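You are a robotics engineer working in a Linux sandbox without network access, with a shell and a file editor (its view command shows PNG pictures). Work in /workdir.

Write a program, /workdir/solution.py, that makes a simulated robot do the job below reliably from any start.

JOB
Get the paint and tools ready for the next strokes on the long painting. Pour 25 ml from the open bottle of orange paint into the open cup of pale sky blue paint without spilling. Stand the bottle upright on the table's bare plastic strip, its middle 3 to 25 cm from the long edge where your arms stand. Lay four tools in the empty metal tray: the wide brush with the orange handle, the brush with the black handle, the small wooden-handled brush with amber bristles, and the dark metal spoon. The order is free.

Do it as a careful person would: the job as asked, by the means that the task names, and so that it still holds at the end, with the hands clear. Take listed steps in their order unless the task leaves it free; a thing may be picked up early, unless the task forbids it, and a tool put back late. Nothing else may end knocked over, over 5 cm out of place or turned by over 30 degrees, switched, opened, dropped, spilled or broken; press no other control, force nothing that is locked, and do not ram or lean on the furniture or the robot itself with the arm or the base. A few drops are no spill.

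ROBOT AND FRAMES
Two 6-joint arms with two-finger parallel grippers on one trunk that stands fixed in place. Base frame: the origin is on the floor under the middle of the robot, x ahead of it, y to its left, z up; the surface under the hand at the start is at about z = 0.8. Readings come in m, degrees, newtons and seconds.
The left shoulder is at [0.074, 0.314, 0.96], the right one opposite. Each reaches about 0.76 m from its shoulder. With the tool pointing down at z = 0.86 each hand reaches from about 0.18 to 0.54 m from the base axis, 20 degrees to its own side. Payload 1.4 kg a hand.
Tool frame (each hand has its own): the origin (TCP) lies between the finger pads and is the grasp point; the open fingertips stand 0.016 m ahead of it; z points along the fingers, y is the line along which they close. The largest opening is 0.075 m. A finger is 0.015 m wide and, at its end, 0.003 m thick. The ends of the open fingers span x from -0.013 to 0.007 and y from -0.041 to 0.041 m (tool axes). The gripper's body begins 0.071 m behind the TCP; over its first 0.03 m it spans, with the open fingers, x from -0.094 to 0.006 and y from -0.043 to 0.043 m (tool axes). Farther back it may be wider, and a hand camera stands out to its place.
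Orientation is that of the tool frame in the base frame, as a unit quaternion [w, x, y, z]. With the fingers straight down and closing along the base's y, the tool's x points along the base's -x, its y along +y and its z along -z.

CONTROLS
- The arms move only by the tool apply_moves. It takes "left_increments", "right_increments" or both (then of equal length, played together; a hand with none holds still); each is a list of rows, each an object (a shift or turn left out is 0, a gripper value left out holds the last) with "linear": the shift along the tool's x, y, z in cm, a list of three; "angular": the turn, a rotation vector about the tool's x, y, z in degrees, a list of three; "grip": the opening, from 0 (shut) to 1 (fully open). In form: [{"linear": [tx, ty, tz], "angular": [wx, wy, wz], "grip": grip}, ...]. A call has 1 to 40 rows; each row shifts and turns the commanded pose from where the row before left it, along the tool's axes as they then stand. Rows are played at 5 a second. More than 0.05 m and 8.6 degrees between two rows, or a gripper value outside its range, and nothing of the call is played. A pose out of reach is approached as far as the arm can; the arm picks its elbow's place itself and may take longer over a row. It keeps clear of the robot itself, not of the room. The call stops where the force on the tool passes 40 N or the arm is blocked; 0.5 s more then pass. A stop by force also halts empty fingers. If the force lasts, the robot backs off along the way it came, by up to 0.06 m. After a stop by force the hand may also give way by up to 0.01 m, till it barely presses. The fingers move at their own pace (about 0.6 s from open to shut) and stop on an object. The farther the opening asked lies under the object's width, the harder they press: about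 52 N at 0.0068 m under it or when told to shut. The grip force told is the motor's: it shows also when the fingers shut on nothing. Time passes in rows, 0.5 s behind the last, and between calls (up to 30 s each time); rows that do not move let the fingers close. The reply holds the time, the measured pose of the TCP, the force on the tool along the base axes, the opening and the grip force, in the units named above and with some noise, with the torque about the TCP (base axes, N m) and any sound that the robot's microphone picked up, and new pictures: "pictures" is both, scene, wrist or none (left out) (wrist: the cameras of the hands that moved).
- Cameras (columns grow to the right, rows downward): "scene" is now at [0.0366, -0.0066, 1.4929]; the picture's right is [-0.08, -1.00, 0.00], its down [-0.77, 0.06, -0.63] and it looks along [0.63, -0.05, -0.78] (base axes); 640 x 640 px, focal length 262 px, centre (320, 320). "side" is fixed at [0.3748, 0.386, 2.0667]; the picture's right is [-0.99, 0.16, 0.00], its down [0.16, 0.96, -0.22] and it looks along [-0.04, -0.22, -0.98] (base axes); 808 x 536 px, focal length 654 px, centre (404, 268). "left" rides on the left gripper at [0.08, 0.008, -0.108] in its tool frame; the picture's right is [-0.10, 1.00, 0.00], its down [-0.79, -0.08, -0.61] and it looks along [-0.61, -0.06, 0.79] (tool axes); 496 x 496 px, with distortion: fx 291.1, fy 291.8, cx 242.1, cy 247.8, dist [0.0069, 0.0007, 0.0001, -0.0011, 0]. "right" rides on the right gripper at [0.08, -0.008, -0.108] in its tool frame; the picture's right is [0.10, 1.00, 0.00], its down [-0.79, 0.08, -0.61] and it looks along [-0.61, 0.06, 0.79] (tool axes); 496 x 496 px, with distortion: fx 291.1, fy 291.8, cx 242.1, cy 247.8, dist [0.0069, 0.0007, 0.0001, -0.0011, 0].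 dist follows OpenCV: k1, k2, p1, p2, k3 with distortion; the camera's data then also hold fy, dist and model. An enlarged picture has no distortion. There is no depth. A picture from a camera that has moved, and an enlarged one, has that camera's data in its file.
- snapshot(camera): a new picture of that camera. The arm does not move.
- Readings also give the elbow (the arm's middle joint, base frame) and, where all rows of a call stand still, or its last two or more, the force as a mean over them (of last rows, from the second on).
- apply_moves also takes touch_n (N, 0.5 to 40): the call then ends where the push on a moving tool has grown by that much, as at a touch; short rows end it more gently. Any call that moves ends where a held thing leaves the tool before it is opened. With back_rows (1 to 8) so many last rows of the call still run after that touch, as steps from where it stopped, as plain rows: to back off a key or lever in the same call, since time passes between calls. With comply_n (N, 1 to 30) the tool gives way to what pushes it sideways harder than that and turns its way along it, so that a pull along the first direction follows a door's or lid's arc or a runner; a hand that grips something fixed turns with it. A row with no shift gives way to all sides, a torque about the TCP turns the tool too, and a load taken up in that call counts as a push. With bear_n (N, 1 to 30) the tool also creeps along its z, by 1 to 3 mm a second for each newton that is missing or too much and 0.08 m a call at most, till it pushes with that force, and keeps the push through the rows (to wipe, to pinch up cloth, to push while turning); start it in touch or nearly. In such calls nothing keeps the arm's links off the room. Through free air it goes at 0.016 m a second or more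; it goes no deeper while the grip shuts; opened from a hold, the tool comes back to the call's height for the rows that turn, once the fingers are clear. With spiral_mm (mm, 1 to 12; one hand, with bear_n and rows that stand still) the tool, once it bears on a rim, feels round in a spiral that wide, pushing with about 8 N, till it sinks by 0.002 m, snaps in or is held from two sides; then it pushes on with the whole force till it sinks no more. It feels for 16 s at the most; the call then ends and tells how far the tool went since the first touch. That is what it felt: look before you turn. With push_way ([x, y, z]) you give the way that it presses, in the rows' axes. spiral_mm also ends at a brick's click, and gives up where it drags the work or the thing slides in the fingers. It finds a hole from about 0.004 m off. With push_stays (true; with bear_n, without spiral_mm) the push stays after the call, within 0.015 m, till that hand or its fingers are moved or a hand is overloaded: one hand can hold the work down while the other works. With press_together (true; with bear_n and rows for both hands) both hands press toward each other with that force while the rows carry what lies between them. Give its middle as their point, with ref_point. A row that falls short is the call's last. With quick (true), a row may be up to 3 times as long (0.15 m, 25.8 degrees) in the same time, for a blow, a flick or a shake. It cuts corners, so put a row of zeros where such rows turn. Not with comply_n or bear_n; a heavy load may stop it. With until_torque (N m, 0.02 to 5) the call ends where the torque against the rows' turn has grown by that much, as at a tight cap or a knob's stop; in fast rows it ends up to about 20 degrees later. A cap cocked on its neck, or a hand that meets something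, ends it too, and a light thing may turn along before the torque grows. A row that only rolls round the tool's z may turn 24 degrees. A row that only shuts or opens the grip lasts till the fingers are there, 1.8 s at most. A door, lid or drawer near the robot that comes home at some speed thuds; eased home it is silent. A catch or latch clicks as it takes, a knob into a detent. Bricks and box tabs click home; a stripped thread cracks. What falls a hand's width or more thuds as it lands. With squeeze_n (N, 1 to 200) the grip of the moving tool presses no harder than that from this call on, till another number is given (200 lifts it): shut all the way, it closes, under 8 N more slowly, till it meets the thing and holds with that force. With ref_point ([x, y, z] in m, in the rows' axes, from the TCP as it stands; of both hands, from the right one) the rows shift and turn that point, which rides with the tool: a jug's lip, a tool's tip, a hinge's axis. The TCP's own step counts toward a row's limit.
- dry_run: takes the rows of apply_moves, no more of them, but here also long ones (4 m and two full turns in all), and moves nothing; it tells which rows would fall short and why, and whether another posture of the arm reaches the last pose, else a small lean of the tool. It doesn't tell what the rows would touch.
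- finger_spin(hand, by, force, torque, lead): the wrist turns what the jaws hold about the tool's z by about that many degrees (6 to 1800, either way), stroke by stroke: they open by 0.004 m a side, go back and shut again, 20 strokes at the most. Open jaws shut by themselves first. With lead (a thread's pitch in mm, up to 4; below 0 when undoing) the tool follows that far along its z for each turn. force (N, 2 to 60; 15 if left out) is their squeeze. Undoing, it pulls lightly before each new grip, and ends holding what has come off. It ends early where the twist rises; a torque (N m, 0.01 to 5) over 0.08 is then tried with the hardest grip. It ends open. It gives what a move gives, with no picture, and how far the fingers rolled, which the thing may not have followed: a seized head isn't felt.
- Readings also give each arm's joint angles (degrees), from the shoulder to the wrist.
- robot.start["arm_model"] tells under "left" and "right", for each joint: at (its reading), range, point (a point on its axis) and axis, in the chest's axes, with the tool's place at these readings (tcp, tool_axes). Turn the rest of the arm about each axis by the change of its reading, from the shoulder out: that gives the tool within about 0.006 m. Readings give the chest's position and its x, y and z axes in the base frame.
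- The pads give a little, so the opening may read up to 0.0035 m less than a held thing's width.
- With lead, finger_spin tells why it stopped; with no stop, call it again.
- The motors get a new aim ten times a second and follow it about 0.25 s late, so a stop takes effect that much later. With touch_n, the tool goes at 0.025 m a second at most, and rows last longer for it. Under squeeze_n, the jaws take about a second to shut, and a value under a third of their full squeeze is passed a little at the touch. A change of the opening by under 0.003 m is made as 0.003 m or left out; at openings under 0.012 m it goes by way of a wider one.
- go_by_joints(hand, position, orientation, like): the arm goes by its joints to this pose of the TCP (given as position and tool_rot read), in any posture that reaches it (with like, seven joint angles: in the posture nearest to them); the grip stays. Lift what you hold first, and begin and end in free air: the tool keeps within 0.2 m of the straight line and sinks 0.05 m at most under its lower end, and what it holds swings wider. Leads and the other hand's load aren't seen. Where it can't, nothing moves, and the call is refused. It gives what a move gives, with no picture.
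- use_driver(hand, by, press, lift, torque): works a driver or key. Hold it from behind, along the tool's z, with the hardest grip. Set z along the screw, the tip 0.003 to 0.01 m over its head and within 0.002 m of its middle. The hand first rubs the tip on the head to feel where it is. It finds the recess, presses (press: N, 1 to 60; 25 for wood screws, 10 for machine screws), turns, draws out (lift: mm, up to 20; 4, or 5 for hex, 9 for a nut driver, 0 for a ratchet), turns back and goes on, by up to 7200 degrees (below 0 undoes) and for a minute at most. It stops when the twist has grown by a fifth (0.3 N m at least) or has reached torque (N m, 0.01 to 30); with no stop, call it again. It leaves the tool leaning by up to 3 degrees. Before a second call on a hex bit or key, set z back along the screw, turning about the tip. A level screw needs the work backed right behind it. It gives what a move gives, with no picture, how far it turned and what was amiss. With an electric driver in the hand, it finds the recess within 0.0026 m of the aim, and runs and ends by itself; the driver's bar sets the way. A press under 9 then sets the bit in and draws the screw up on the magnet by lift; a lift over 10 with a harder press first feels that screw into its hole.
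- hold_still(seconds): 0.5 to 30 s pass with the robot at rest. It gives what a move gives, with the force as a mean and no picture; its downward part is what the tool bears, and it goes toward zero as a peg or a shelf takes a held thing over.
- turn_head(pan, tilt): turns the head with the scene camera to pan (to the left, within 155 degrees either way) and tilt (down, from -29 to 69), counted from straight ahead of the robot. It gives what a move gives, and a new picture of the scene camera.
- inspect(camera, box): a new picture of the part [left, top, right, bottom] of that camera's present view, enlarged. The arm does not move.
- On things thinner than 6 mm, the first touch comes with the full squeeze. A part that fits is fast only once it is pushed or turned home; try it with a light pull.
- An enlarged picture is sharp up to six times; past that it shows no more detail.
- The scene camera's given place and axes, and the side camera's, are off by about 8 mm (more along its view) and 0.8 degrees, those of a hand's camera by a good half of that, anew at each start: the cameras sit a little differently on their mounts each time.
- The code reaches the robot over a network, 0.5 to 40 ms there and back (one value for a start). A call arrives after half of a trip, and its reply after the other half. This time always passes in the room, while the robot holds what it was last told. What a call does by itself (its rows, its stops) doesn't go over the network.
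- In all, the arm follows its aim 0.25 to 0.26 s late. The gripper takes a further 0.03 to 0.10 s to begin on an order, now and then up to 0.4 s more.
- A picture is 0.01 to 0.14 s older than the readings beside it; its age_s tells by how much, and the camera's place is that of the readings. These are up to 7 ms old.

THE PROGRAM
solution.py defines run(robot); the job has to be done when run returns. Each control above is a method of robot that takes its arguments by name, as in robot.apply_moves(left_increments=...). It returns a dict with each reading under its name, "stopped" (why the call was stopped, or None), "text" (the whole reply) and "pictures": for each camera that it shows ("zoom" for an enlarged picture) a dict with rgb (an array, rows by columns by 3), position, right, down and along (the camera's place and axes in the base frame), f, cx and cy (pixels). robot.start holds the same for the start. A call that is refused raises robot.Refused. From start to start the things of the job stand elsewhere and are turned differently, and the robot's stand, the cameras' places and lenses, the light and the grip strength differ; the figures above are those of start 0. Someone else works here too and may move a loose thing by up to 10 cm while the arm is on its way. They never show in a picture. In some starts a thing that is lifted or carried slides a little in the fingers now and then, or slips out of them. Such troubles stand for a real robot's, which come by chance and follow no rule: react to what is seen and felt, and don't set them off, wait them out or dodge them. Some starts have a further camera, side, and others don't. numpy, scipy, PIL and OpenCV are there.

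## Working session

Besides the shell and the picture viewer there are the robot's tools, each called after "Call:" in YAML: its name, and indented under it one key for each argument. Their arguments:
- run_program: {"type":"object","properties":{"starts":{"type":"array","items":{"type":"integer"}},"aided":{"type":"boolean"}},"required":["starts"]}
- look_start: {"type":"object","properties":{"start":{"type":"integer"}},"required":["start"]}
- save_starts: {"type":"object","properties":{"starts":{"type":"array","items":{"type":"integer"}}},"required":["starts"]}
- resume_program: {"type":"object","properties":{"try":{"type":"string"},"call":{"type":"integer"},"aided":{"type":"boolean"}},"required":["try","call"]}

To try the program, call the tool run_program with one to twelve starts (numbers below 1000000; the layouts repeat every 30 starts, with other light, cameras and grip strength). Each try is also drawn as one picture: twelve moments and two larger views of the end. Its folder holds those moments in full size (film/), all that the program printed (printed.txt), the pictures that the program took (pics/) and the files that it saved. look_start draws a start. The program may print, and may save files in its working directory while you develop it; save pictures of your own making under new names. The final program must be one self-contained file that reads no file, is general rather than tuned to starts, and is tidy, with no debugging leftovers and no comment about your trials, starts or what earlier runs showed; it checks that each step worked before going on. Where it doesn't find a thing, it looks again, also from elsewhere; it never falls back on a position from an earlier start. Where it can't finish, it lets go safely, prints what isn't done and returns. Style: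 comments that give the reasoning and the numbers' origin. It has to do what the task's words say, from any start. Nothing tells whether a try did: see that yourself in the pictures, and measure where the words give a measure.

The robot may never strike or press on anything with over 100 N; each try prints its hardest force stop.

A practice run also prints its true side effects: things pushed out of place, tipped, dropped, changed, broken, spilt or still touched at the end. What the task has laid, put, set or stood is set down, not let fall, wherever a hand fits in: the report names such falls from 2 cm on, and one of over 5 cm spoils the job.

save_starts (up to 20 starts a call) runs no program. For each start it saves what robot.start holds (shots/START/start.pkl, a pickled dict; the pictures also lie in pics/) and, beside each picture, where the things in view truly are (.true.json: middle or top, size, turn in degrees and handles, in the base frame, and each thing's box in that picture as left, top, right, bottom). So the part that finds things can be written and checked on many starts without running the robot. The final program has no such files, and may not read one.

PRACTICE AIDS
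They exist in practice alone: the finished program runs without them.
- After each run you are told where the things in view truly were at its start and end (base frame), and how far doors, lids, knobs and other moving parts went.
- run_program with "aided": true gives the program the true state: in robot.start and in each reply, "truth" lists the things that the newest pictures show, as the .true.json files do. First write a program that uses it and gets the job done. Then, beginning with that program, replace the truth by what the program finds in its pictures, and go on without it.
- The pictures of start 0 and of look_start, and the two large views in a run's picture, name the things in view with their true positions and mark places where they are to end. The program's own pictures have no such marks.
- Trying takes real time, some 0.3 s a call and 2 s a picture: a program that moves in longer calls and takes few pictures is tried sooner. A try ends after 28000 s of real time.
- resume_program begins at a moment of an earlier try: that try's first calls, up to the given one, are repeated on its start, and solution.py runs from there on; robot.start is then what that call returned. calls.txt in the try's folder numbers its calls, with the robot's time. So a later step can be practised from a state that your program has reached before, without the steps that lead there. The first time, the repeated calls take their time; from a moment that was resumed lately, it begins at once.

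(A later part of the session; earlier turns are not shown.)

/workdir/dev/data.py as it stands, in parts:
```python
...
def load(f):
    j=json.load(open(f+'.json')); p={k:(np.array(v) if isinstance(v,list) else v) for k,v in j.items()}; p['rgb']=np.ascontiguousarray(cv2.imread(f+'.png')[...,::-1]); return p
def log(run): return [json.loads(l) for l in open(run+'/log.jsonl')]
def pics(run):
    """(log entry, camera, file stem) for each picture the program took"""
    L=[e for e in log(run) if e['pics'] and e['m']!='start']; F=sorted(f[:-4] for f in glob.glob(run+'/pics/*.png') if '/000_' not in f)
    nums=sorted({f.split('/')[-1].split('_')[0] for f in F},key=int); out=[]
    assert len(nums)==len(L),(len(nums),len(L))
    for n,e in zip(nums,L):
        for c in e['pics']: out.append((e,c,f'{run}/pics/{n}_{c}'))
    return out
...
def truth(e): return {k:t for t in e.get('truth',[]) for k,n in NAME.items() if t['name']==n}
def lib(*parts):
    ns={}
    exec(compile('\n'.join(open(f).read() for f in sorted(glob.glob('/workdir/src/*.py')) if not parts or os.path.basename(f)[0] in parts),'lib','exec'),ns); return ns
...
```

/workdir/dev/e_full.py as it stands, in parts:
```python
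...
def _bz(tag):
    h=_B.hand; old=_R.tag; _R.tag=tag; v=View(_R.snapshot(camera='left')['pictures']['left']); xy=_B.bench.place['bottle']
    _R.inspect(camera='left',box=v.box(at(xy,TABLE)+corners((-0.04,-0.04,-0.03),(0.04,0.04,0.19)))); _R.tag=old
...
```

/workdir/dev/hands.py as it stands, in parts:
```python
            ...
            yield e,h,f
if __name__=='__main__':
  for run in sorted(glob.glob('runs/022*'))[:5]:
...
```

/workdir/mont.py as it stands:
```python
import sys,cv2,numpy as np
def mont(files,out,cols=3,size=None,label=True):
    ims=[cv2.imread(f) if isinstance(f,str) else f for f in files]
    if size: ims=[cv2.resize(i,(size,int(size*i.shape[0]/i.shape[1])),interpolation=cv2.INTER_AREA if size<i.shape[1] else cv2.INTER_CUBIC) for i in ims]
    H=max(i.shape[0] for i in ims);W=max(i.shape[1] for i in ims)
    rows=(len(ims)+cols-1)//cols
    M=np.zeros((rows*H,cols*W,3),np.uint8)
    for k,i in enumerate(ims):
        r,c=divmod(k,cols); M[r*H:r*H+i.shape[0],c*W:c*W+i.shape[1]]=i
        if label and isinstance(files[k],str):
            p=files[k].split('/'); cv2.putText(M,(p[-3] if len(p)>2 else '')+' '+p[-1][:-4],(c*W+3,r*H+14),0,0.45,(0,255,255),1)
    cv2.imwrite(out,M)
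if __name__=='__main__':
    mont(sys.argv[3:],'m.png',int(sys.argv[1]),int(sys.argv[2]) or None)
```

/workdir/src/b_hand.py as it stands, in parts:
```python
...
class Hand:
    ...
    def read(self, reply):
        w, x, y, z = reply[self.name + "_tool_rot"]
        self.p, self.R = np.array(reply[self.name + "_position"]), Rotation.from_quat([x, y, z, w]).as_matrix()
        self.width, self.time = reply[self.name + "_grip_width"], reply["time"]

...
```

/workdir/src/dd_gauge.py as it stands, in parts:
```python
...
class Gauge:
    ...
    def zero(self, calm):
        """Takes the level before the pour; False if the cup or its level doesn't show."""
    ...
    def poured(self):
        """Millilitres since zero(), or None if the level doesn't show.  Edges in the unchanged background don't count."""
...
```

View /workdir/m.png

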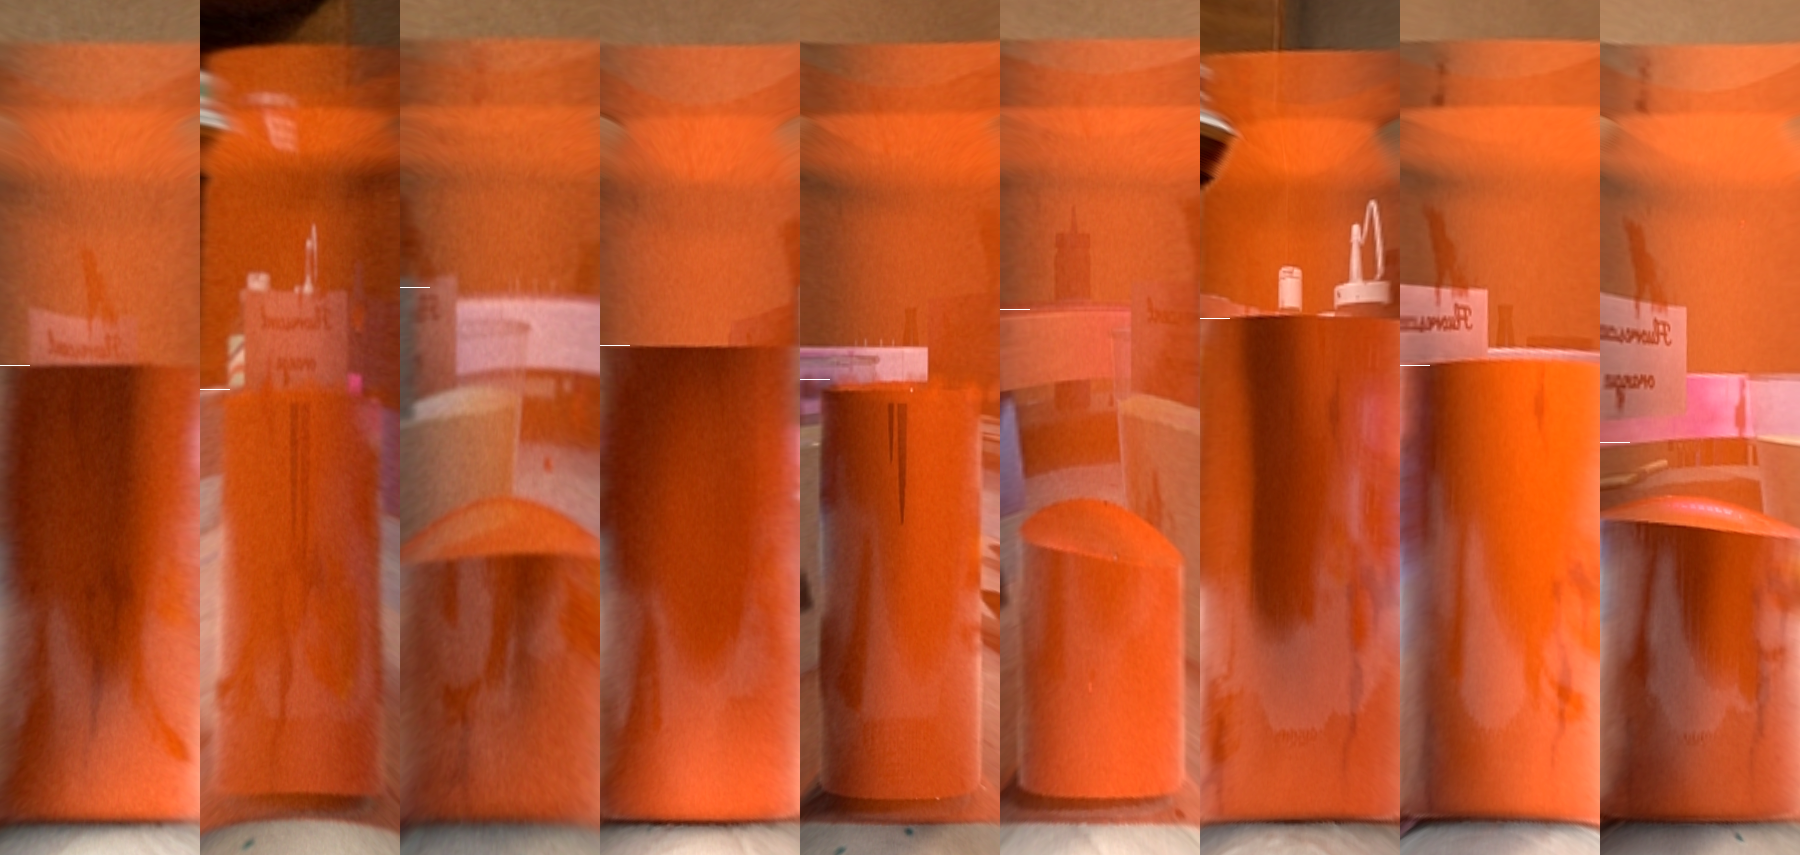

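```bash
cd /workdir && cat > dev/replay.py <<'E'
from data import *
globals().update(lib())
class Fake:
    def __init__(s,P): s.P=P; s.i=0
    def get(s,k):
        e,c,f=s.P[s.i]; s.i+=1; s.e=e; return {'pictures':{k:load(f)}}
    def snapshot(s,camera): return s.get(camera)
    def inspect(s,camera,box): return s.get('zoom')
def replay(run,G=None):
    P=[x for x in pics(run) if x[0]['tag'] in('obs','pour','after','late') and x[0]['k'].get('camera')=='right']
    i=max(i for i,x in enumerate(P) if x[1]=='right'); P=P[i:]
    import re
    txt=open(run+'/notes.txt').read()
    cup=np.array([t for t in (truth(e).get('cup') for e in log(run)) if t][-1]['centre'][:2])
    m=re.findall(r'CUPXY \[(.*?)\]',txt)
    if m: cup=np.array(m[-1].split(),float)
    R=Fake(P); g=(G or Gauge)(R,cup); return R,g
if __name__=='__main__':
    rows=[]
    for run in sys.argv[1:]:
        R,g=replay(run); W=[]; w0=g.wall; g.wall=lambda:(W.append(w0()),W[-1])[1]; g.zero(True); Lv=[g.level]; ml=[0]
        while R.i<len(R.P): ml.append(g.poured()); Lv.append(g.level)
        idx=[0]+list(range(len(W)-23,len(W))); cols=[]; lo=int((Lv[0]-0.047)*1e4)
        for i in idx:
            w=W[i]; rgb=np.exp(w@np.linalg.inv(np.array([[0.25, 1.5, 0.0], [0.25, -1.5, 1.5], [0.25, 0.0, -1.5]]) )*[1,1,1]); rgb=(rgb/rgb.mean()*130)
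            r=int(round((Lv[i]-0.045)*1e4)); rgb[r,:8]=(255,0,0); rgb[:,-1]=0; c=np.ascontiguousarray(cv2.resize(rgb[lo:lo+130][::-1],None,fx=1,fy=2).clip(0,255).astype('u1')); cv2.putText(c,'X' if ml[i] is None else '%.1f'%ml[i],(2,255),0,0.6,(0,0,0),2); cols.append(c)
        rows.append(np.hstack(cols))
    cv2.imwrite('m.png',np.vstack(rows)[...,::-1])
E
./py dev/replay.py runs/022_start22 runs/023_start24 runs/022_start24 runs/023_start11
```

```text
(no output)
```

View /workdir/m.png

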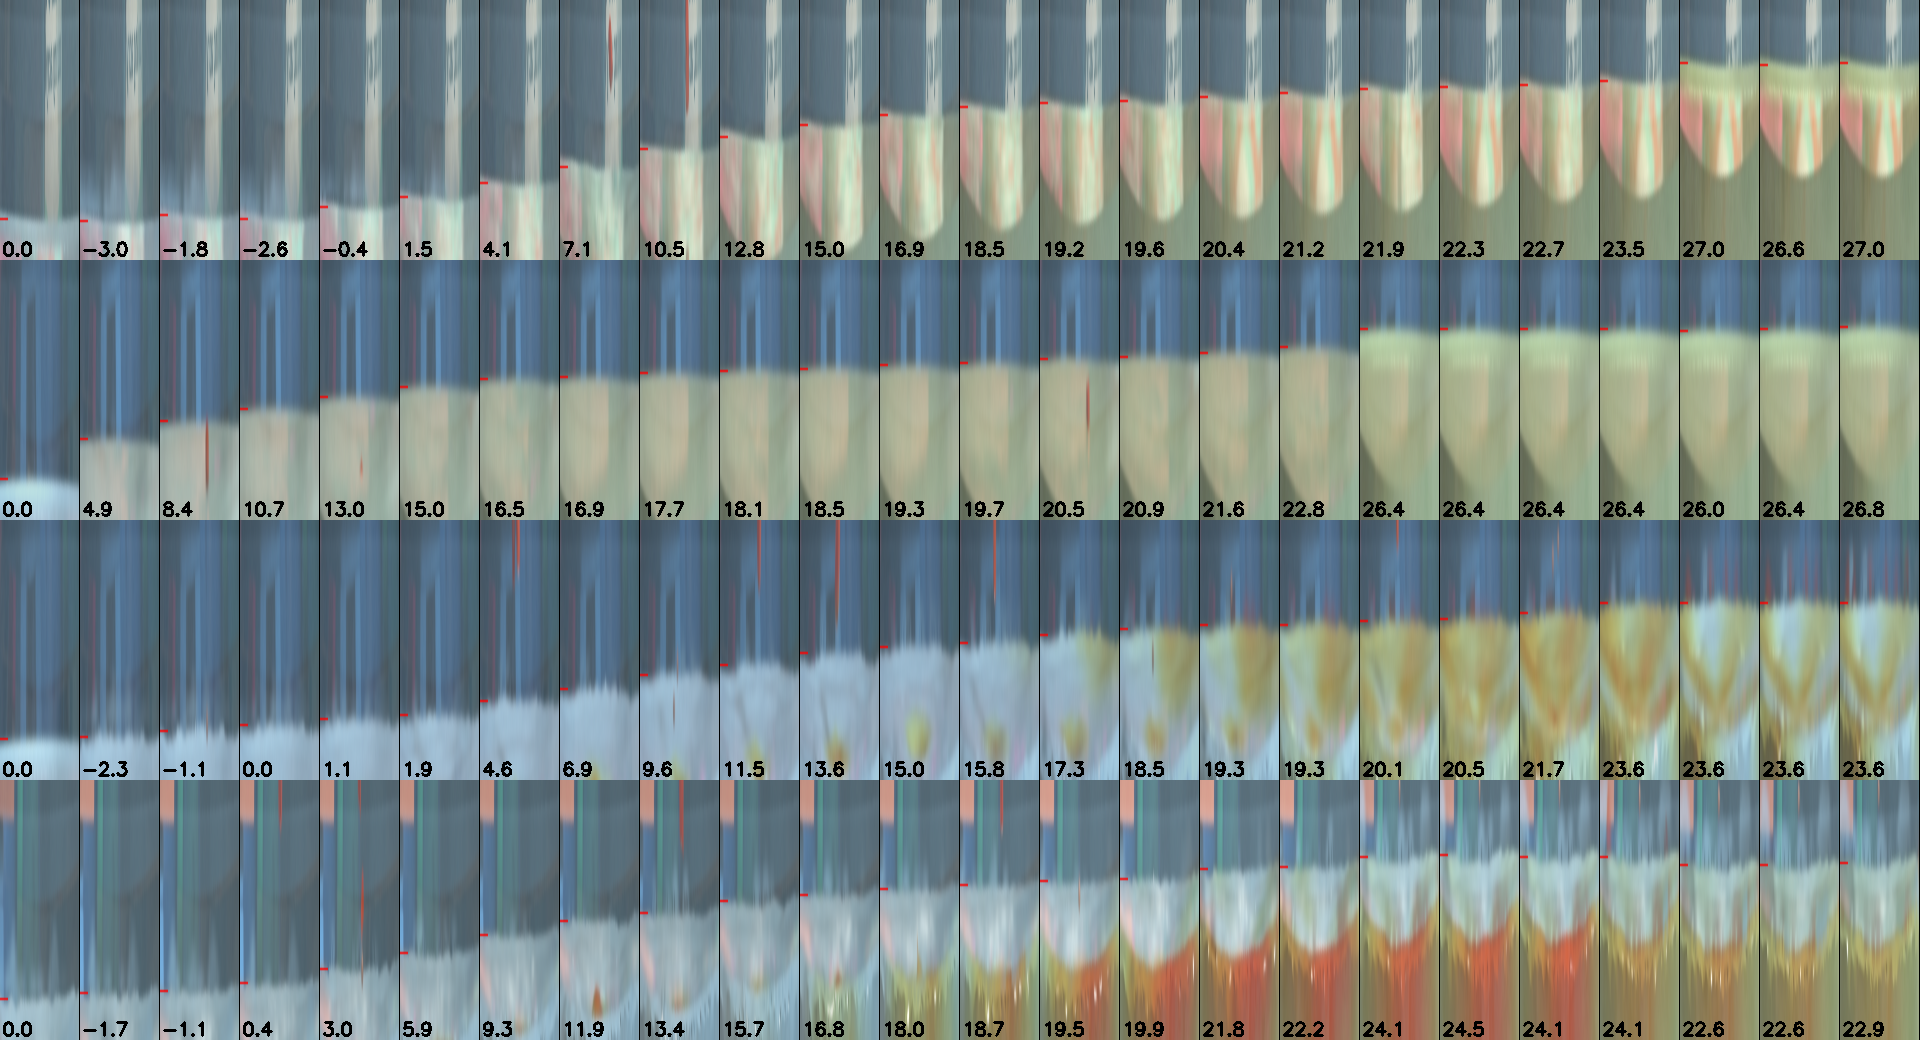

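```bash
cd /workdir; ls; wc -l src/*; cat build; cat src/a_geom.py src/b_hand.py
```

```text
build
dev
m.png
m1.png
mont.py
pics
py
runs
shots
solution.py
src
start0
tab.py
  108 src/a_geom.py
   84 src/b_hand.py
   90 src/c_view.py
  278 src/d_things.py
  102 src/dd_gauge.py
  270 src/e_plan.py
  141 src/f_bench.py
  101 src/g_tools.py
  199 src/h_bottle.py
   55 src/i_run.py
 1428 total
#!/bin/bash
cd /workdir; cat src/*.py dev/log.py dev/$1.py > solution.py; python3 -c "import solution"
"""Pours 25 ml of orange paint into the sky blue cup, stands the bottle on the strip and lays four tools in the tray.

The head camera finds the things by their shapes and colours; a hand's own camera then guides that
hand to what it takes.  The left hand pours while the right hand's camera reads the level in the
cup.  After each step the table is looked over again, and what is still undone is planned anew.
"""
import itertools
import math
from collections import Counter, namedtuple

import cv2
import numpy as np
from scipy.optimize import least_squares, minimize
from scipy.spatial.transform import Rotation

# ---------------------------------------------------------------- geometry
TABLE = 0.8                         # height of the table top (task text)
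UP = np.array([0.0, 0.0, 1.0])


def rot(axis, deg):
    axis = np.asarray(axis, float)
    return Rotation.from_rotvec(axis / np.linalg.norm(axis) * math.radians(deg)).as_matrix()


def turn_of(R):
    """Rotation vector of R in degrees."""
    return np.degrees(Rotation.from_matrix(R).as_rotvec())


def turned(vector):
    return Rotation.from_rotvec(np.radians(vector)).as_matrix()


def heading(deg):
    return np.array([math.cos(math.radians(deg)), math.sin(math.radians(deg)), 0.0])


def bearing(v):
    return math.degrees(math.atan2(v[1], v[0]))


def wrap(deg, period=360):
    return (deg + period / 2) % period - period / 2


def at(xy, z):
    return np.array([xy[0], xy[1], z])


def tool_axes(yaw, lean):
    """Fingers closing level; lean 0 points down, lean 90 points along the heading yaw."""
    c, s, e = math.cos(math.radians(lean)), math.sin(math.radians(lean)), heading(yaw)
    return np.column_stack([-c * e - s * UP, heading(yaw + 90), s * e - c * UP])


# ---------------------------------------------------------------- the arm
# Link lengths and ranges are those of robot.start["arm_model"].  Joints here:
# swing, shoulder, elbow (0 = stretched), wrist pitch, wrist swing, roll.
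UPPER, FORE, WRIST, SHOULDER = 0.264, 0.2523, 0.074, 0.02
OPEN = 0.075                        # the fingers' largest opening
WRIST_TO_TCP = np.array([0.0437, 0.0, 0.1666])
LOW = np.array([-148, -88, 0, -74.2, -88, -118])
HIGH = np.array([148, 118, 154, 101.7, 88, 118])      # the elbow bends on to 161, but then the arm meets the trunk


def arm_base(side):
    return np.array([0.06, 0.3 * side, 0.96])


def joints_for(p, R, side):
    """Joint angles that give the TCP pose (p, R), or None if it is too far."""
    d = p - R @ WRIST_TO_TCP - arm_base(side)
    swing = bearing(d)
    e, n, z = heading(swing), heading(swing + 90), R[:, 2]
    pitch = math.atan2(-z[2], z @ e)
    x0 = -e * math.sin(pitch) - UP * math.cos(pitch)
    y0 = n * math.sqrt(max(0.0, 1 - (z @ n) ** 2)) - (e * math.cos(pitch) - UP * math.sin(pitch)) * (z @ n)
    r, h = d @ e - SHOULDER - WRIST * math.cos(pitch), d[2] + WRIST * math.sin(pitch)
    far = math.hypot(r, h)
    if not 0.05 < far < UPPER + FORE:
        return None
    shoulder = math.pi / 2 - math.atan2(h, r) - math.acos((UPPER**2 + far**2 - FORE**2) / (2 * UPPER * far))
    elbow = math.pi - math.acos((UPPER**2 + FORE**2 - far**2) / (2 * UPPER * FORE))
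    rest = [shoulder, elbow, pitch + math.pi / 2 - shoulder - elbow,
            math.asin(max(-1.0, min(1.0, z @ n))), math.atan2(R[:, 0] @ y0, R[:, 0] @ x0)]
    return np.array([swing, *np.degrees(rest)])


def pose_for(q, side):
    """The TCP pose at the joint angles q."""
    e, n = heading(q[0]), heading(q[0] + 90)
    shoulder, elbow, wrist, out, roll = np.radians(q[1:])
    pitch = shoulder + elbow + wrist - math.pi / 2
    a = e * math.cos(pitch) - UP * math.sin(pitch)
    z, y0 = a * math.cos(out) + n * math.sin(out), n * math.cos(out) - a * math.sin(out)
    x0 = -e * math.sin(pitch) - UP * math.cos(pitch)
    c, s = math.cos(roll), math.sin(roll)
    R = np.column_stack([x0 * c + y0 * s, y0 * c - x0 * s, z])
    r = SHOULDER + UPPER * math.sin(shoulder) + FORE * math.sin(shoulder + elbow)
    h = UPPER * math.cos(shoulder) + FORE * math.cos(shoulder + elbow)
    return arm_base(side) + r * e + h * UP + WRIST * a + R @ WRIST_TO_TCP, R


def slack(p, R, side):
    """Degrees between the nearest joint and its stop; negative where out of reach."""
    q = joints_for(p, R, side)
    return -99.0 if q is None else float(min((q - LOW).min(), (HIGH - q).min()))


class Setback(Exception):
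    """A step didn't work out; the job looks again and goes on from what it sees."""


class Hand:
    """One arm.  Its soft joints sag, so each goal is sent with a bias that the readings teach."""

    def __init__(self, robot, name):
        self.robot, self.name, self.side = robot, name, 1 if name == "left" else -1
        self.read(robot.start)
        self.goal = self.sent = (self.p, self.R)
        self.bias, self.bias_turn = np.zeros(3), np.zeros(3)
        self.way_out = None                   # the pose to go straight back to, while it works close to a thing
        self.mount = np.zeros(3), 0.5         # its camera's shift from the stated place, and how sure that is

    def read(self, reply):
        w, x, y, z = reply[self.name + "_tool_rot"]
        self.p, self.R = np.array(reply[self.name + "_position"]), Rotation.from_quat([x, y, z, w]).as_matrix()
        self.width, self.time = reply[self.name + "_grip_width"], reply["time"]

    def play(self, goals, opening=None, **options):
        """One row for each goal.  A stop by force, a thing that slips out or a pose out of reach is a Setback."""
        for first in range(0, len(goals), 40):
            rows = []
            for self.goal in goals[first:first + 40]:
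                p, R = self.goal[0] + self.bias, turned(self.bias_turn) @ self.goal[1]
                rows.append({"linear": (100 * self.sent[1].T @ (p - self.sent[0])).tolist(),
                             "angular": turn_of(self.sent[1].T @ R).tolist()})
                if opening is not None:
                    rows[-1]["grip"] = float(np.clip(opening / OPEN, 0, 1))
                self.sent = (p, R)
            reply = self.robot.apply_moves(**{self.name + "_increments": rows}, **options)
            self.read(reply)
            stopped = reply["stopped"] or next((key for key in reply if "out of reach" in key), None)
            if stopped:                       # the robot now counts from where the tool stands
                self.goal = self.sent = (self.p, self.R)
                self.bias, self.bias_turn = np.zeros(3), np.zeros(3)
                raise Setback(f"{self.name} hand: {stopped}")

    def move(self, p, R=None, step=0.02, turn=5.0, **options):
        """Straight to a pose, at step metres and turn degrees a row at the most."""
        p0, R0 = self.goal
        spin = np.zeros(3) if R is None else turn_of(R @ R0.T)
        n = max(1, math.ceil(np.linalg.norm(p - p0) / step), math.ceil(np.linalg.norm(spin) / turn))
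        self.play([(p0 + (p - p0) * k / n, turned(spin * k / n) @ R0) for k in range(1, n + 1)], **options)

    def settle(self, within=0.002):
        """Works off what the readings show of sag and friction."""
        for _ in range(3):
            off, off_turn = self.goal[0] - self.p, turn_of(self.goal[1] @ self.R.T)
            if np.linalg.norm(off) < within and np.linalg.norm(off_turn) < 1.5:
                break
            self.bias = self.bias + 0.85 * np.clip(off, -0.025, 0.025)
            self.bias_turn = self.bias_turn + 0.6 * np.clip(off_turn, -6, 6)
            self.play([self.goal])

    def grip(self, opening, **options):
        self.play([self.goal], opening=opening, **options)

    def touch_down(self, height):
        """Down to about this height, until the readings stop following: the force reading is too rough to feel a touch.

        The arm is softer the farther it reaches.  The lag allowed here is more than its joints'
        friction holds in free air, and presses with some 5 N; most of that is then taken back.
        """
        allowed = 0.004 + 0.045 * math.dist(self.p[:2], arm_base(self.side)[:2])**2
        self.move(self.goal[0] - 0.01 * UP)
        least = lag = self.p[2] - self.goal[0][2]
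        while lag < least + allowed:
            if self.p[2] < height - 0.035:
                raise Setback(f"the {self.name} hand didn't meet the table")
            if lag < least + 0.002:           # still free: keep it over its aim
                self.bias = self.bias + 0.5 * at(self.goal[0] - self.p, 0)
            self.move(self.goal[0] - 0.004 * UP)
            lag = self.p[2] - self.goal[0][2]
            least = min(least + 0.0003, lag)
        self.move(self.goal[0] + (lag - least - 0.004) * UP)

    def back_out(self):
        pose, self.way_out = self.way_out, None
        if pose is not None:
            self.move(*pose, step=0.012)
```

```bash
cd /workdir; cat src/c_view.py src/d_things.py
```

```text
# ---------------------------------------------------------------- pictures
def tones(rgb):
    """Log brightness, red over green and green over blue: light and colour cast only add to them."""
    mix = np.array([[0.25, 1.5, 0.0], [0.25, -1.5, 1.5], [0.25, 0.0, -1.5]], np.float32)
    return np.log(np.asarray(rgb, np.float32) + 15) @ mix


def read_at(image, u):
    """The image at the pixels u (any shape, last axis column and row), and which of them lie in it."""
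    flat = np.asarray(u, np.float32).reshape(-1, 2)
    padded = np.pad(flat, ((0, -len(flat) % 1024), (0, 0))).reshape(-1, 1024, 2)
    values = cv2.remap(image, padded, None, cv2.INTER_LINEAR, borderMode=cv2.BORDER_REPLICATE)
    values = values.reshape(-1, *image.shape[2:])[:len(flat)].reshape(*np.shape(u)[:-1], *image.shape[2:])
    return values, ((u >= 0) & (u <= np.array(image.shape[1::-1]) - 1)).all(-1)


def corners(low, high):
    return np.array([[x, y, z] for x in (low[0], high[0]) for y in (low[1], high[1]) for z in (low[2], high[2])])


def grid(*axes):
    return np.stack(np.meshgrid(*axes, indexing="ij"), -1)


def climb(score, start, steps):
    """The local maximum of score near start, and its height."""
    start = np.asarray(start, float)
    simplex = np.vstack([np.zeros(len(start)), np.eye(len(start))])
    best = minimize(lambda x: -score(start + x * steps), simplex[0], method="Nelder-Mead",
                    options={"initial_simplex": simplex, "xatol": 0.02, "fatol": 1e-4, "maxfev": 500})
    return start + best.x * steps, -float(best.fun)


class View:
    """A picture with its camera.  The hand lenses distort by under a pixel, which is left out."""

    def __init__(self, picture):
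        self.rgb = np.ascontiguousarray(picture["rgb"])
        self.eye = np.array(picture["position"], float)
        self.axes = np.array([picture["right"], picture["down"], picture["along"]], float)
        self.f, self.centre = float(picture["f"]), np.array([picture["cx"], picture["cy"]], float)
        self.tones = cv2.GaussianBlur(tones(self.rgb), (0, 0), 0.8)
        self.free = np.ones(self.rgb.shape[:2], np.float32)

    def pixel(self, points):
        d = (np.asarray(points) - self.eye) @ self.axes.T
        return self.centre + self.f * d[..., :2] / np.maximum(d[..., 2:], 1e-3)

    def hide(self, points, margin=12):
        """Leave out the part of the picture that a convex body covers."""
        hull = cv2.convexHull(np.clip(self.pixel(points), -2000, 2000).astype(np.int32))
        cv2.fillConvexPoly(self.free, hull, 0)
        cv2.polylines(self.free, [hull], True, 0, 2 * margin)

    def read(self, points):
        """The tones seen at these points, and a weight that is 0 where they are out of sight."""
        u = self.pixel(points)
        values, inside = read_at(self.tones, u)
        return values, inside * read_at(self.free, u)[0]

    def box(self, points):
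        """The part of the picture that holds these points."""
        u, (h, w) = self.pixel(points), self.rgb.shape[:2]
        low, high = np.clip(u.min(0), 0, [w - 24, h - 24]), np.clip(u.max(0), 24, [w, h])
        return [int(v) for v in (*low, *np.maximum(high, low + 24))]


class Mosaic:
    """Several enlarged parts of one camera's view, read like one picture."""

    def __init__(self, views):
        self.views, self.eye = views, views[0].eye

    def read(self, points):
        values, seen = np.zeros(points.shape, np.float32), np.zeros(points.shape[:-1], np.float32)
        for view in self.views:
            todo = seen == 0
            if todo.any():
                values[todo], seen[todo] = view.read(points[todo])
        return values, seen


def from_above(view, z):
    """The tones on a level plane, rows along XS and columns along YS; unseen cells get the usual tone."""
    fine = [np.repeat(axis, 2) + np.tile([-CELL / 4, CELL / 4], len(axis)) for axis in (XS, YS)]
    values, seen = view.read(grid(*fine, [z])[:, :, 0])
    values[seen < 1] = np.median(values[seen == 1], axis=0)
    return cv2.resize(cv2.GaussianBlur(values, (0, 0), 0.7), (len(YS), len(XS)), interpolation=cv2.INTER_AREA)


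# ---------------------------------------------------------------- the things
# All sizes and colours were measured in enlarged pictures.
CELL = 0.004
XS, YS = np.arange(0.17, 0.70, CELL), np.arange(-0.62, 0.66, CELL)      # where the arms can work
STRIP_RGB = (175, 153, 137)


class Tool:
    """A flat thing.  Its axis runs from its middle to its head; the arguments are in mm.

    outline: (place, half width); parts: (where it ends, colour); levels: height of its outline at
    tail and head; holds: places to take it, first a slim one near its centre of weight; lane: its
    place across the tray, such that the gaps between the four come out even; bright: how much its
    brightness counts beside its hue.
    """

    def __init__(self, outline, parts, height, levels, holds, lane, bright=1.0):
        self.along, self.half = np.array(outline).T / 1000
        self.ends, self.colours = np.array([p[0] for p in parts]) / 1000, tones([p[1] for p in parts])
        self.height, self.holds, self.lane = height / 1000, np.array(holds) / 1000, lane / 1000
        self.weights = np.float32([bright, 1, 1])
        points = grid(np.arange(-0.13, 0.13, 0.003), np.arange(-0.036, 0.0361, 0.0015)).reshape(-1, 2)
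        look, counts = self.paint(points, 0.002)
        level = np.interp(points[counts, 0], self.along[[0, -1]], np.array(levels) / 1000)
        self.points, self.look = np.column_stack([points[counts], level]), look[counts]
        steps = np.linspace(self.along[0] + 0.006, self.along[-1] - 0.012, 14)
        self.beads = np.column_stack([steps, np.interp(steps, self.along, self.half)])

    def width(self, along):
        return 2 * np.interp(along, self.along, self.half)

    def paint(self, points, soft):
        """How it differs from the strip at these points of its own frame, and which lie within 9 mm of it."""
        a, b = points[..., 0], np.abs(points[..., 1])
        out = np.maximum(b - np.interp(a, self.along, self.half), np.abs(a) - self.along[-1])
        colour = self.colours[np.minimum(np.searchsorted(self.ends, a), len(self.ends) - 1)] - tones(STRIP_RGB)
        return colour * self.weights * np.clip(0.5 - out / soft, 0, 1)[..., None].astype(np.float32), out < 0.009


TOOLS = {
    "wide brush": Tool([(-118, 4), (-112, 10), (-100, 13), (-80, 13), (-35, 9), (-25, 11), (3, 23), (118, 25)],
                       [(3, (225, 95, 25)), (46, (135, 105, 30)), (92, (180, 130, 65)), (118, (185, 160, 140))],
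                       height=18, levels=(9, 9), holds=(-36, -60, 22), lane=21),
    "black brush": Tool([(-104, 4), (-96, 9.5), (5, 9.7), (65, 17), (104, 18)],
                        [(5, (45, 35, 30)), (65, (160, 95, 20)), (104, (135, 75, 40))],
                        height=21, levels=(12, 6), holds=(-12, -38, 18), lane=-30),
    "small brush": Tool([(-82, 4), (-75, 9), (-55, 10.3), (-10, 8), (30, 13), (82, 14)],
                        [(30, (208, 160, 115)), (55, (170, 128, 75)), (82, (170, 90, 50))],
                        height=8, levels=(4, 4), holds=(-8, -35, 20), lane=-66, bright=0.35),      # as pale as the strip
    "spoon": Tool([(-77, 2), (-62, 6.3), (-10, 3.5), (17, 2.8), (24, 12), (35, 18), (50, 19), (66, 14), (77, 4)],
                  [(17, (35, 25, 18)), (77, (50, 36, 24))],
                  height=11, levels=(1, 11), holds=(-12, -36, 6), lane=62),
}


def placed(points, pose):
    """Points (along, across, up) of a thing on the table in the base frame; pose: one or many (x, y, yaw)."""
    pose = np.asarray(pose, float)[..., None, :]
    c, s, (a, b, up) = np.cos(np.radians(pose[..., 2])), np.sin(np.radians(pose[..., 2])), np.asarray(points).T
    x, y = pose[..., 0] + c * a - s * b, pose[..., 1] + s * a + c * b
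    return np.stack([x, y, np.zeros_like(x) + TABLE + up], -1)


def likeness(view, tool, pose, scale=1.0, every=1):
    """1 where the picture shows the tool's pattern at its usual contrast, less where little of it is in sight."""
    values, seen = view.read(placed(tool.points[::every] * scale, pose))
    w = (seen / (seen.sum(-1, keepdims=True) + 1e-6))[..., None]
    a, b = (x - (w * x).sum(-2, keepdims=True) for x in (values * tool.weights, tool.look[::every]))
    agree = 2 * (w * a * b).sum((-1, -2)) / ((w * (a * a + b * b)).sum((-1, -2)) + 1e-4)
    return agree * np.minimum(1, seen.mean(-1) / 0.4)


def peaks(scores, count, apart):
    """Indices of the highest places of a map of scores."""
    scores = scores.copy()
    for _ in range(count):
        i, j = np.unravel_index(scores.argmax(), scores.shape)
        scores[max(0, i - apart):i + apart + 1, max(0, j - apart):j + apart + 1] = -np.inf
        yield i, j


def rough_places(table, paint, reach, yaws):
    """The three best (x, y, yaw) of a flat pattern: likeness() at every cell at once, by correlation."""
    layers, squares = cv2.split(table), (table**2).sum(-1)
    offsets, scores = grid(*[np.arange(-round(reach / CELL), round(reach / CELL) + 1) * CELL] * 2), []
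    for yaw in yaws:
        look, counts = paint(offsets @ rot(UP, yaw)[:2, :2], 0.007)
        look, w = (look - look[counts].mean(0)) * counts[..., None], counts.astype(np.float32)
        spread = cv2.filter2D(squares, -1, w) - (cv2.filter2D(table, -1, w)**2).sum(-1) / w.sum()
        common = sum(cv2.filter2D(layer, -1, part) for layer, part in zip(layers, cv2.split(look)))
        scores.append(2 * common / (spread + (look**2).sum()))
    which = np.argmax(scores, 0)
    return [np.array([XS[i], YS[j], yaws[which[i, j]]]) for i, j in peaks(np.max(scores, 0), 3, 8)]


def find_tool(view, table, tool, last):
    """Likely places, each as (pose, likeness); one of them is near last, where it was last known."""
    fits = [climb(lambda x: likeness(view, tool, x), guess, np.array([0.003, 0.003, 3]))
            for guess in rough_places(table * tool.weights, tool.paint, 0.13, np.arange(-180, 180, 7.5))]
    return fits if last is None else fits + [spot_tool(view, tool, last, 0.02)]


def spot_tool(view, tool, guess, reach, along=0.0):
    """The tool within reach metres of guess, and its likeness.

    A hand's height is some mm off, so the scale is fitted too; the pose is right at the place along.
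    """
    shifts = np.linspace(-reach, reach, 2 * round(reach / 0.005) + 1)
    near = guess + grid(shifts, shifts, np.arange(-12, 13, 4)).reshape(-1, 3)
    start = near[likeness(view, tool, near, every=11).argmax()]
    fit, score = climb(lambda x: likeness(view, tool, x[:3], x[3], every=2) - (x[3] - 1)**2, (*start, 1),
                       np.array([0.003, 0.003, 2, 0.03]))
    return np.array([*(fit[:2] + (fit[3] - 1) * along * heading(fit[2])[:2]), fit[2]]), score


TRAY_RIM, TRAY_FLOOR, TRAY_HEIGHT = np.array([0.1525, 0.1075]), np.array([0.133, 0.088]), 0.022


def paint_tray(points, soft):
    """The tray's walls are a darker band between its floor and the table."""
    out = (np.abs(points) - TRAY_RIM).max(-1)
    band = np.clip(0.5 + (0.008 - np.abs(out + 0.009)) / soft, 0, 1)
    return (band[..., None] * [-0.25, 0, 0]).astype(np.float32), (out > -0.034) & (out < 0.012)


def fit_tray(view, guess, reach):
    """The pose near guess at which most of the rim, a thin bright line, shows, and how much (0 to 1).

    The camera's error makes the tray look up to 7 % too large or small, so opposite sides are
    searched for separately and then paired.
    """
    shifts, best = np.arange(-reach, reach, 0.001), (guess, 0.0)
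    apart = np.abs(shifts[:, None] - shifts)
    for yaw in guess[2] + np.arange(-8, 8.1, 0.5):
        middle, score = at(guess, TABLE + TRAY_HEIGHT), 0.0
        for axis in (0, 1):
            out, along = heading(yaw + 90 * axis), heading(yaw + 90 * axis + 90)
            a, b = grid(shifts, np.linspace(-0.7, 0.7, 20) * TRAY_RIM[1 - axis]).transpose(2, 0, 1)[..., None]
            shown = []
            for side in (-1, 1):
                bright = view.read(at(guess, middle[2]) + (a + side * (TRAY_RIM[axis] - 0.002)) * out + b * along)[0][..., 0]
                ridge = bright - np.maximum(np.roll(bright, 4, 0), np.roll(bright, -4, 0))
                ridge[:4] = ridge[-4:] = 0
                shown.append(np.tanh(ridge.clip(0) / 0.08).mean(1))
            pairs = (shown[0][:, None] + shown[1]) * (apart < 0.14 * TRAY_RIM[axis])
            i, j = next(peaks(pairs, 1, 0))
            middle, score = middle + out * (shifts[i] + shifts[j]) / 2, score + pairs[i, j] / 4
        if score > best[1]:
            best = np.array([*middle[:2], yaw]), score
    return best


def find_tray(view, last):
    """Likely places, each as (pose, how much of the rim shows); the search ends at one that is beyond doubt."""
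    table = from_above(view, TABLE + 0.015)
    faint = np.tanh((table - cv2.GaussianBlur(table, (0, 0), 4)) / 0.08) * np.float32([0.15, 0, 0])      # tools would drown it
    guesses, fits = rough_places(faint, paint_tray, 0.2, np.arange(-90, 90, 5.0)), []
    if last is not None:
        guesses = [*(last + grid([0, -0.07, 0.07], [0, -0.07, 0.07], [0]).reshape(-1, 3)), *guesses]
    for guess in guesses:
        fits.append(fit_tray(view, fit_tray(view, guess, 0.055)[0], 0.024))
        if fits[-1][1] > 0.85:
            break
    return fits


def tray_stays(before, now, pose):
    """Whether a long and a short side of the rim look as they did; the arm may hide the other two."""
    shown = np.zeros((2, 2))
    for axis, side in np.ndindex(2, 2):
        out, along = heading(pose[2] + 90 * axis + 180 * side), heading(pose[2] + 90 * axis + 90)
        a, b = grid(np.arange(-0.016, 0.005, 0.001), np.linspace(-0.8, 0.8, 30)).transpose(2, 0, 1)[..., None]
        points = at(pose, TABLE + TRAY_HEIGHT) + (TRAY_RIM[axis] + a) * out + b * TRAY_RIM[1 - axis] * along
        old, new = (np.diff(view.read(points)[0][..., 0], axis=0) for view in (before, now))
        shown[axis, side] = np.mean(2 * (old * new).sum(0) > 0.6 * (old**2 + new**2).sum(0) + 1e-3)
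    return shown.max(1).min() > 0.25


class Round:
    """An upright round thing.  body: (height, radius) at the foot and top of its part of one colour,
    in mm; sign: the mix of tones that is about 1 higher on that part than beside it."""

    def __init__(self, body, sign, hue, leeway, radius, height):
        self.body, self.sign, self.hue, self.leeway = np.array(body) / 1000, np.array(sign), hue, leeway
        self.radius, self.height = radius / 1000, height / 1000

    def likeness(self, view, foot, gap, axis=UP, strip=None):
        """Contrast along its outline, both flanks and the near half of its foot; foot: one or many places."""
        (z0, r0), (z1, r1) = self.body
        t, arc = np.linspace(0.1, 1, 7), np.radians(np.linspace(-75, 75, 7))
        foot = np.asarray(foot)[..., None, :]
        toward = (view.eye - foot) @ (np.eye(3) - np.outer(axis, axis))
        far = np.linalg.norm(toward, axis=-1, keepdims=True)
        angle = np.concatenate([t * 0 + 1, t * 0 - 1, arc * 2 / np.pi])[:, None] * np.arccos(np.minimum(r0 / far, 1))
        t = np.concatenate([t, t, arc * 0])[:, None]
        out = (toward * np.cos(angle) + np.cross(axis, toward) * np.sin(angle)) / far
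        edge = foot + out * (r0 + t * (r1 - r0)) + (z0 + t * (z1 - z0)) * axis
        ray = (edge - view.eye) / np.linalg.norm(edge - view.eye, axis=-1, keepdims=True)
        out -= ray * (out * ray).sum(-1, keepdims=True)
        out *= gap / np.linalg.norm(out, axis=-1, keepdims=True)
        (inner, seen), (outer, also) = view.read(edge - out), view.read(edge + out)
        score = np.tanh((inner - outer) @ self.sign)
        if strip is not None:             # tells it from other things of its shape
            core = view.read(foot + t[:4] * z1 * axis)[0]
            off = np.median(np.linalg.norm((core - strip)[..., 1:] - self.hue, axis=-1), axis=-1, keepdims=True)
            score = score * np.clip(2 - off / self.leeway, 0, 1)
        return (score * seen * also).sum(-1) / np.maximum((seen * also).sum(-1), 0.6 * len(t))

    def fit(self, view, xy, strip=None):
        for gap in (0.004, 0.001):
            xy, _ = climb(lambda x: self.likeness(view, at(x, TABLE), gap), xy, np.full(2, gap))
        return xy, float(self.likeness(view, at(xy, TABLE), 0.003, strip=strip))

    def find(self, view, strip):
        scores = self.likeness(view, grid(XS, YS, [TABLE])[:, :, 0], 0.004, strip=strip)
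        return [self.fit(view, (XS[i], YS[j]), strip) for i, j in peaks(scores, 3, 8)]

    def spot(self, view, foot, axis, spans):
        """Its foot, axis and likeness in one picture; spans: three shifts within which to search.

        Only the axis' lean across the picture is fitted: its lean in depth hardly shows.
        """
        line, spans = foot - view.eye, np.asarray(spans)
        lengths = np.linalg.norm(spans, axis=1)
        near = grid(*[np.linspace(-1, 1, 2 * math.ceil(length / 0.004) + 1) for length in lengths]).reshape(-1, 3)
        x = (*near[self.likeness(view, foot + near @ spans, 0.004, axis).argmax()], 0)
        for gap in (0.003, 0.001):
            x, _ = climb(lambda x: self.likeness(view, foot + x[:3] @ spans, gap, rot(line, x[3]) @ axis)
                         - 0.02 * (x[:3] @ x[:3] + (x[3] / 6)**2), x, np.array([*(gap / lengths), 2]))
        foot, axis = foot + x[:3] @ spans, rot(line, x[3]) @ axis
        return foot, axis, float(self.likeness(view, foot, 0.003, axis))


BOTTLE = Round([(2, 29), (60, 29.5)], (0, 2.0, 0), hue=(1.05, 0.74), leeway=0.3, radius=30, height=158)
CUP = Round([(2, 24.5), (60, 33)], (7, -1.5, -3), hue=(-0.39, -0.25), leeway=0.08, radius=40, height=94)


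def find_edge(table):
    """The x of the table's near edge, where the dark floor ends and the bright strip begins."""
    bright = np.median(table[:, np.abs(YS - 0.08) < 0.35, 0], axis=1)
    rise = bright[3:] - bright[:-3]
    return XS[rise[XS[:-3] < 0.42].argmax()] + 1.5 * CELL


def find_cap(view, strip):
    """Likely places of the bottle's nozzle cap: a white 40 mm disc, brighter than nearly all around it."""
    level = from_above(view, TABLE + 0.022)
    bright, steps = np.ascontiguousarray(level[..., 0]), []
    for angle in range(0, 360, 24):
        inner, outer = (cv2.warpAffine(bright, np.column_stack([np.eye(2), heading(angle)[:2] * r / CELL]),
                                       bright.shape[::-1], borderMode=cv2.BORDER_REPLICATE) for r in (0.014, 0.025))
        steps.append(inner - outer)
    white = np.linalg.norm((level - strip)[..., 1:] - (-0.11, -0.09), axis=-1) < 0.08
    scores = np.percentile(steps, 25, axis=0) * white
    return [np.array([XS[i], YS[j]]) for i, j in peaks(scores, 4, 8) if scores[i, j] > 0.06]


# A fingertip's outline as its hand's camera sees it: (x, y beyond the pad, z) in the tool frame.
TIP = np.array([(-32, 0, -20), (-19.5, 0, 0), (-7.3, 0, 15), (5.9, 1.1, 16), (5, 5.5, 0), (5, 10.2, -20)]) / 1000


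def fit_mount(view, hand):
    """The camera's shift from its stated place (tool axes), by where the two dark fingers show; and how well they do."""
    sides, steps = np.array([(1, 1, 1), (1, -1, 1)])[:, None, None], np.diff(TIP, axis=0)
    edge = TIP[:-1] + np.linspace(0.1, 0.9, 5)[:, None, None] * steps + (0, hand.width / 2, 0)
    edge = (edge * sides) @ hand.R.T + hand.p
    out = np.cross((steps * sides) @ hand.R.T, edge - view.eye) * sides[..., 1:2]
    out /= np.linalg.norm(out, axis=-1, keepdims=True)

    def contrast(shift, gap):
        points = edge.reshape(-1, 3) - (shift @ hand.R.T)[..., None, :]
        inner, outer = (view.read(points + g * out.reshape(-1, 3))[0][..., 0] for g in (-gap, gap))
        return np.tanh((outer - inner) / 0.5).mean(-1)

    shifts = grid(*[np.linspace(-0.012, 0.012, 17)] * 3).reshape(-1, 3)
    return climb(lambda shift: contrast(shift, 0.0008), shifts[contrast(shifts, 0.001).argmax()], np.full(3, 0.001))
```

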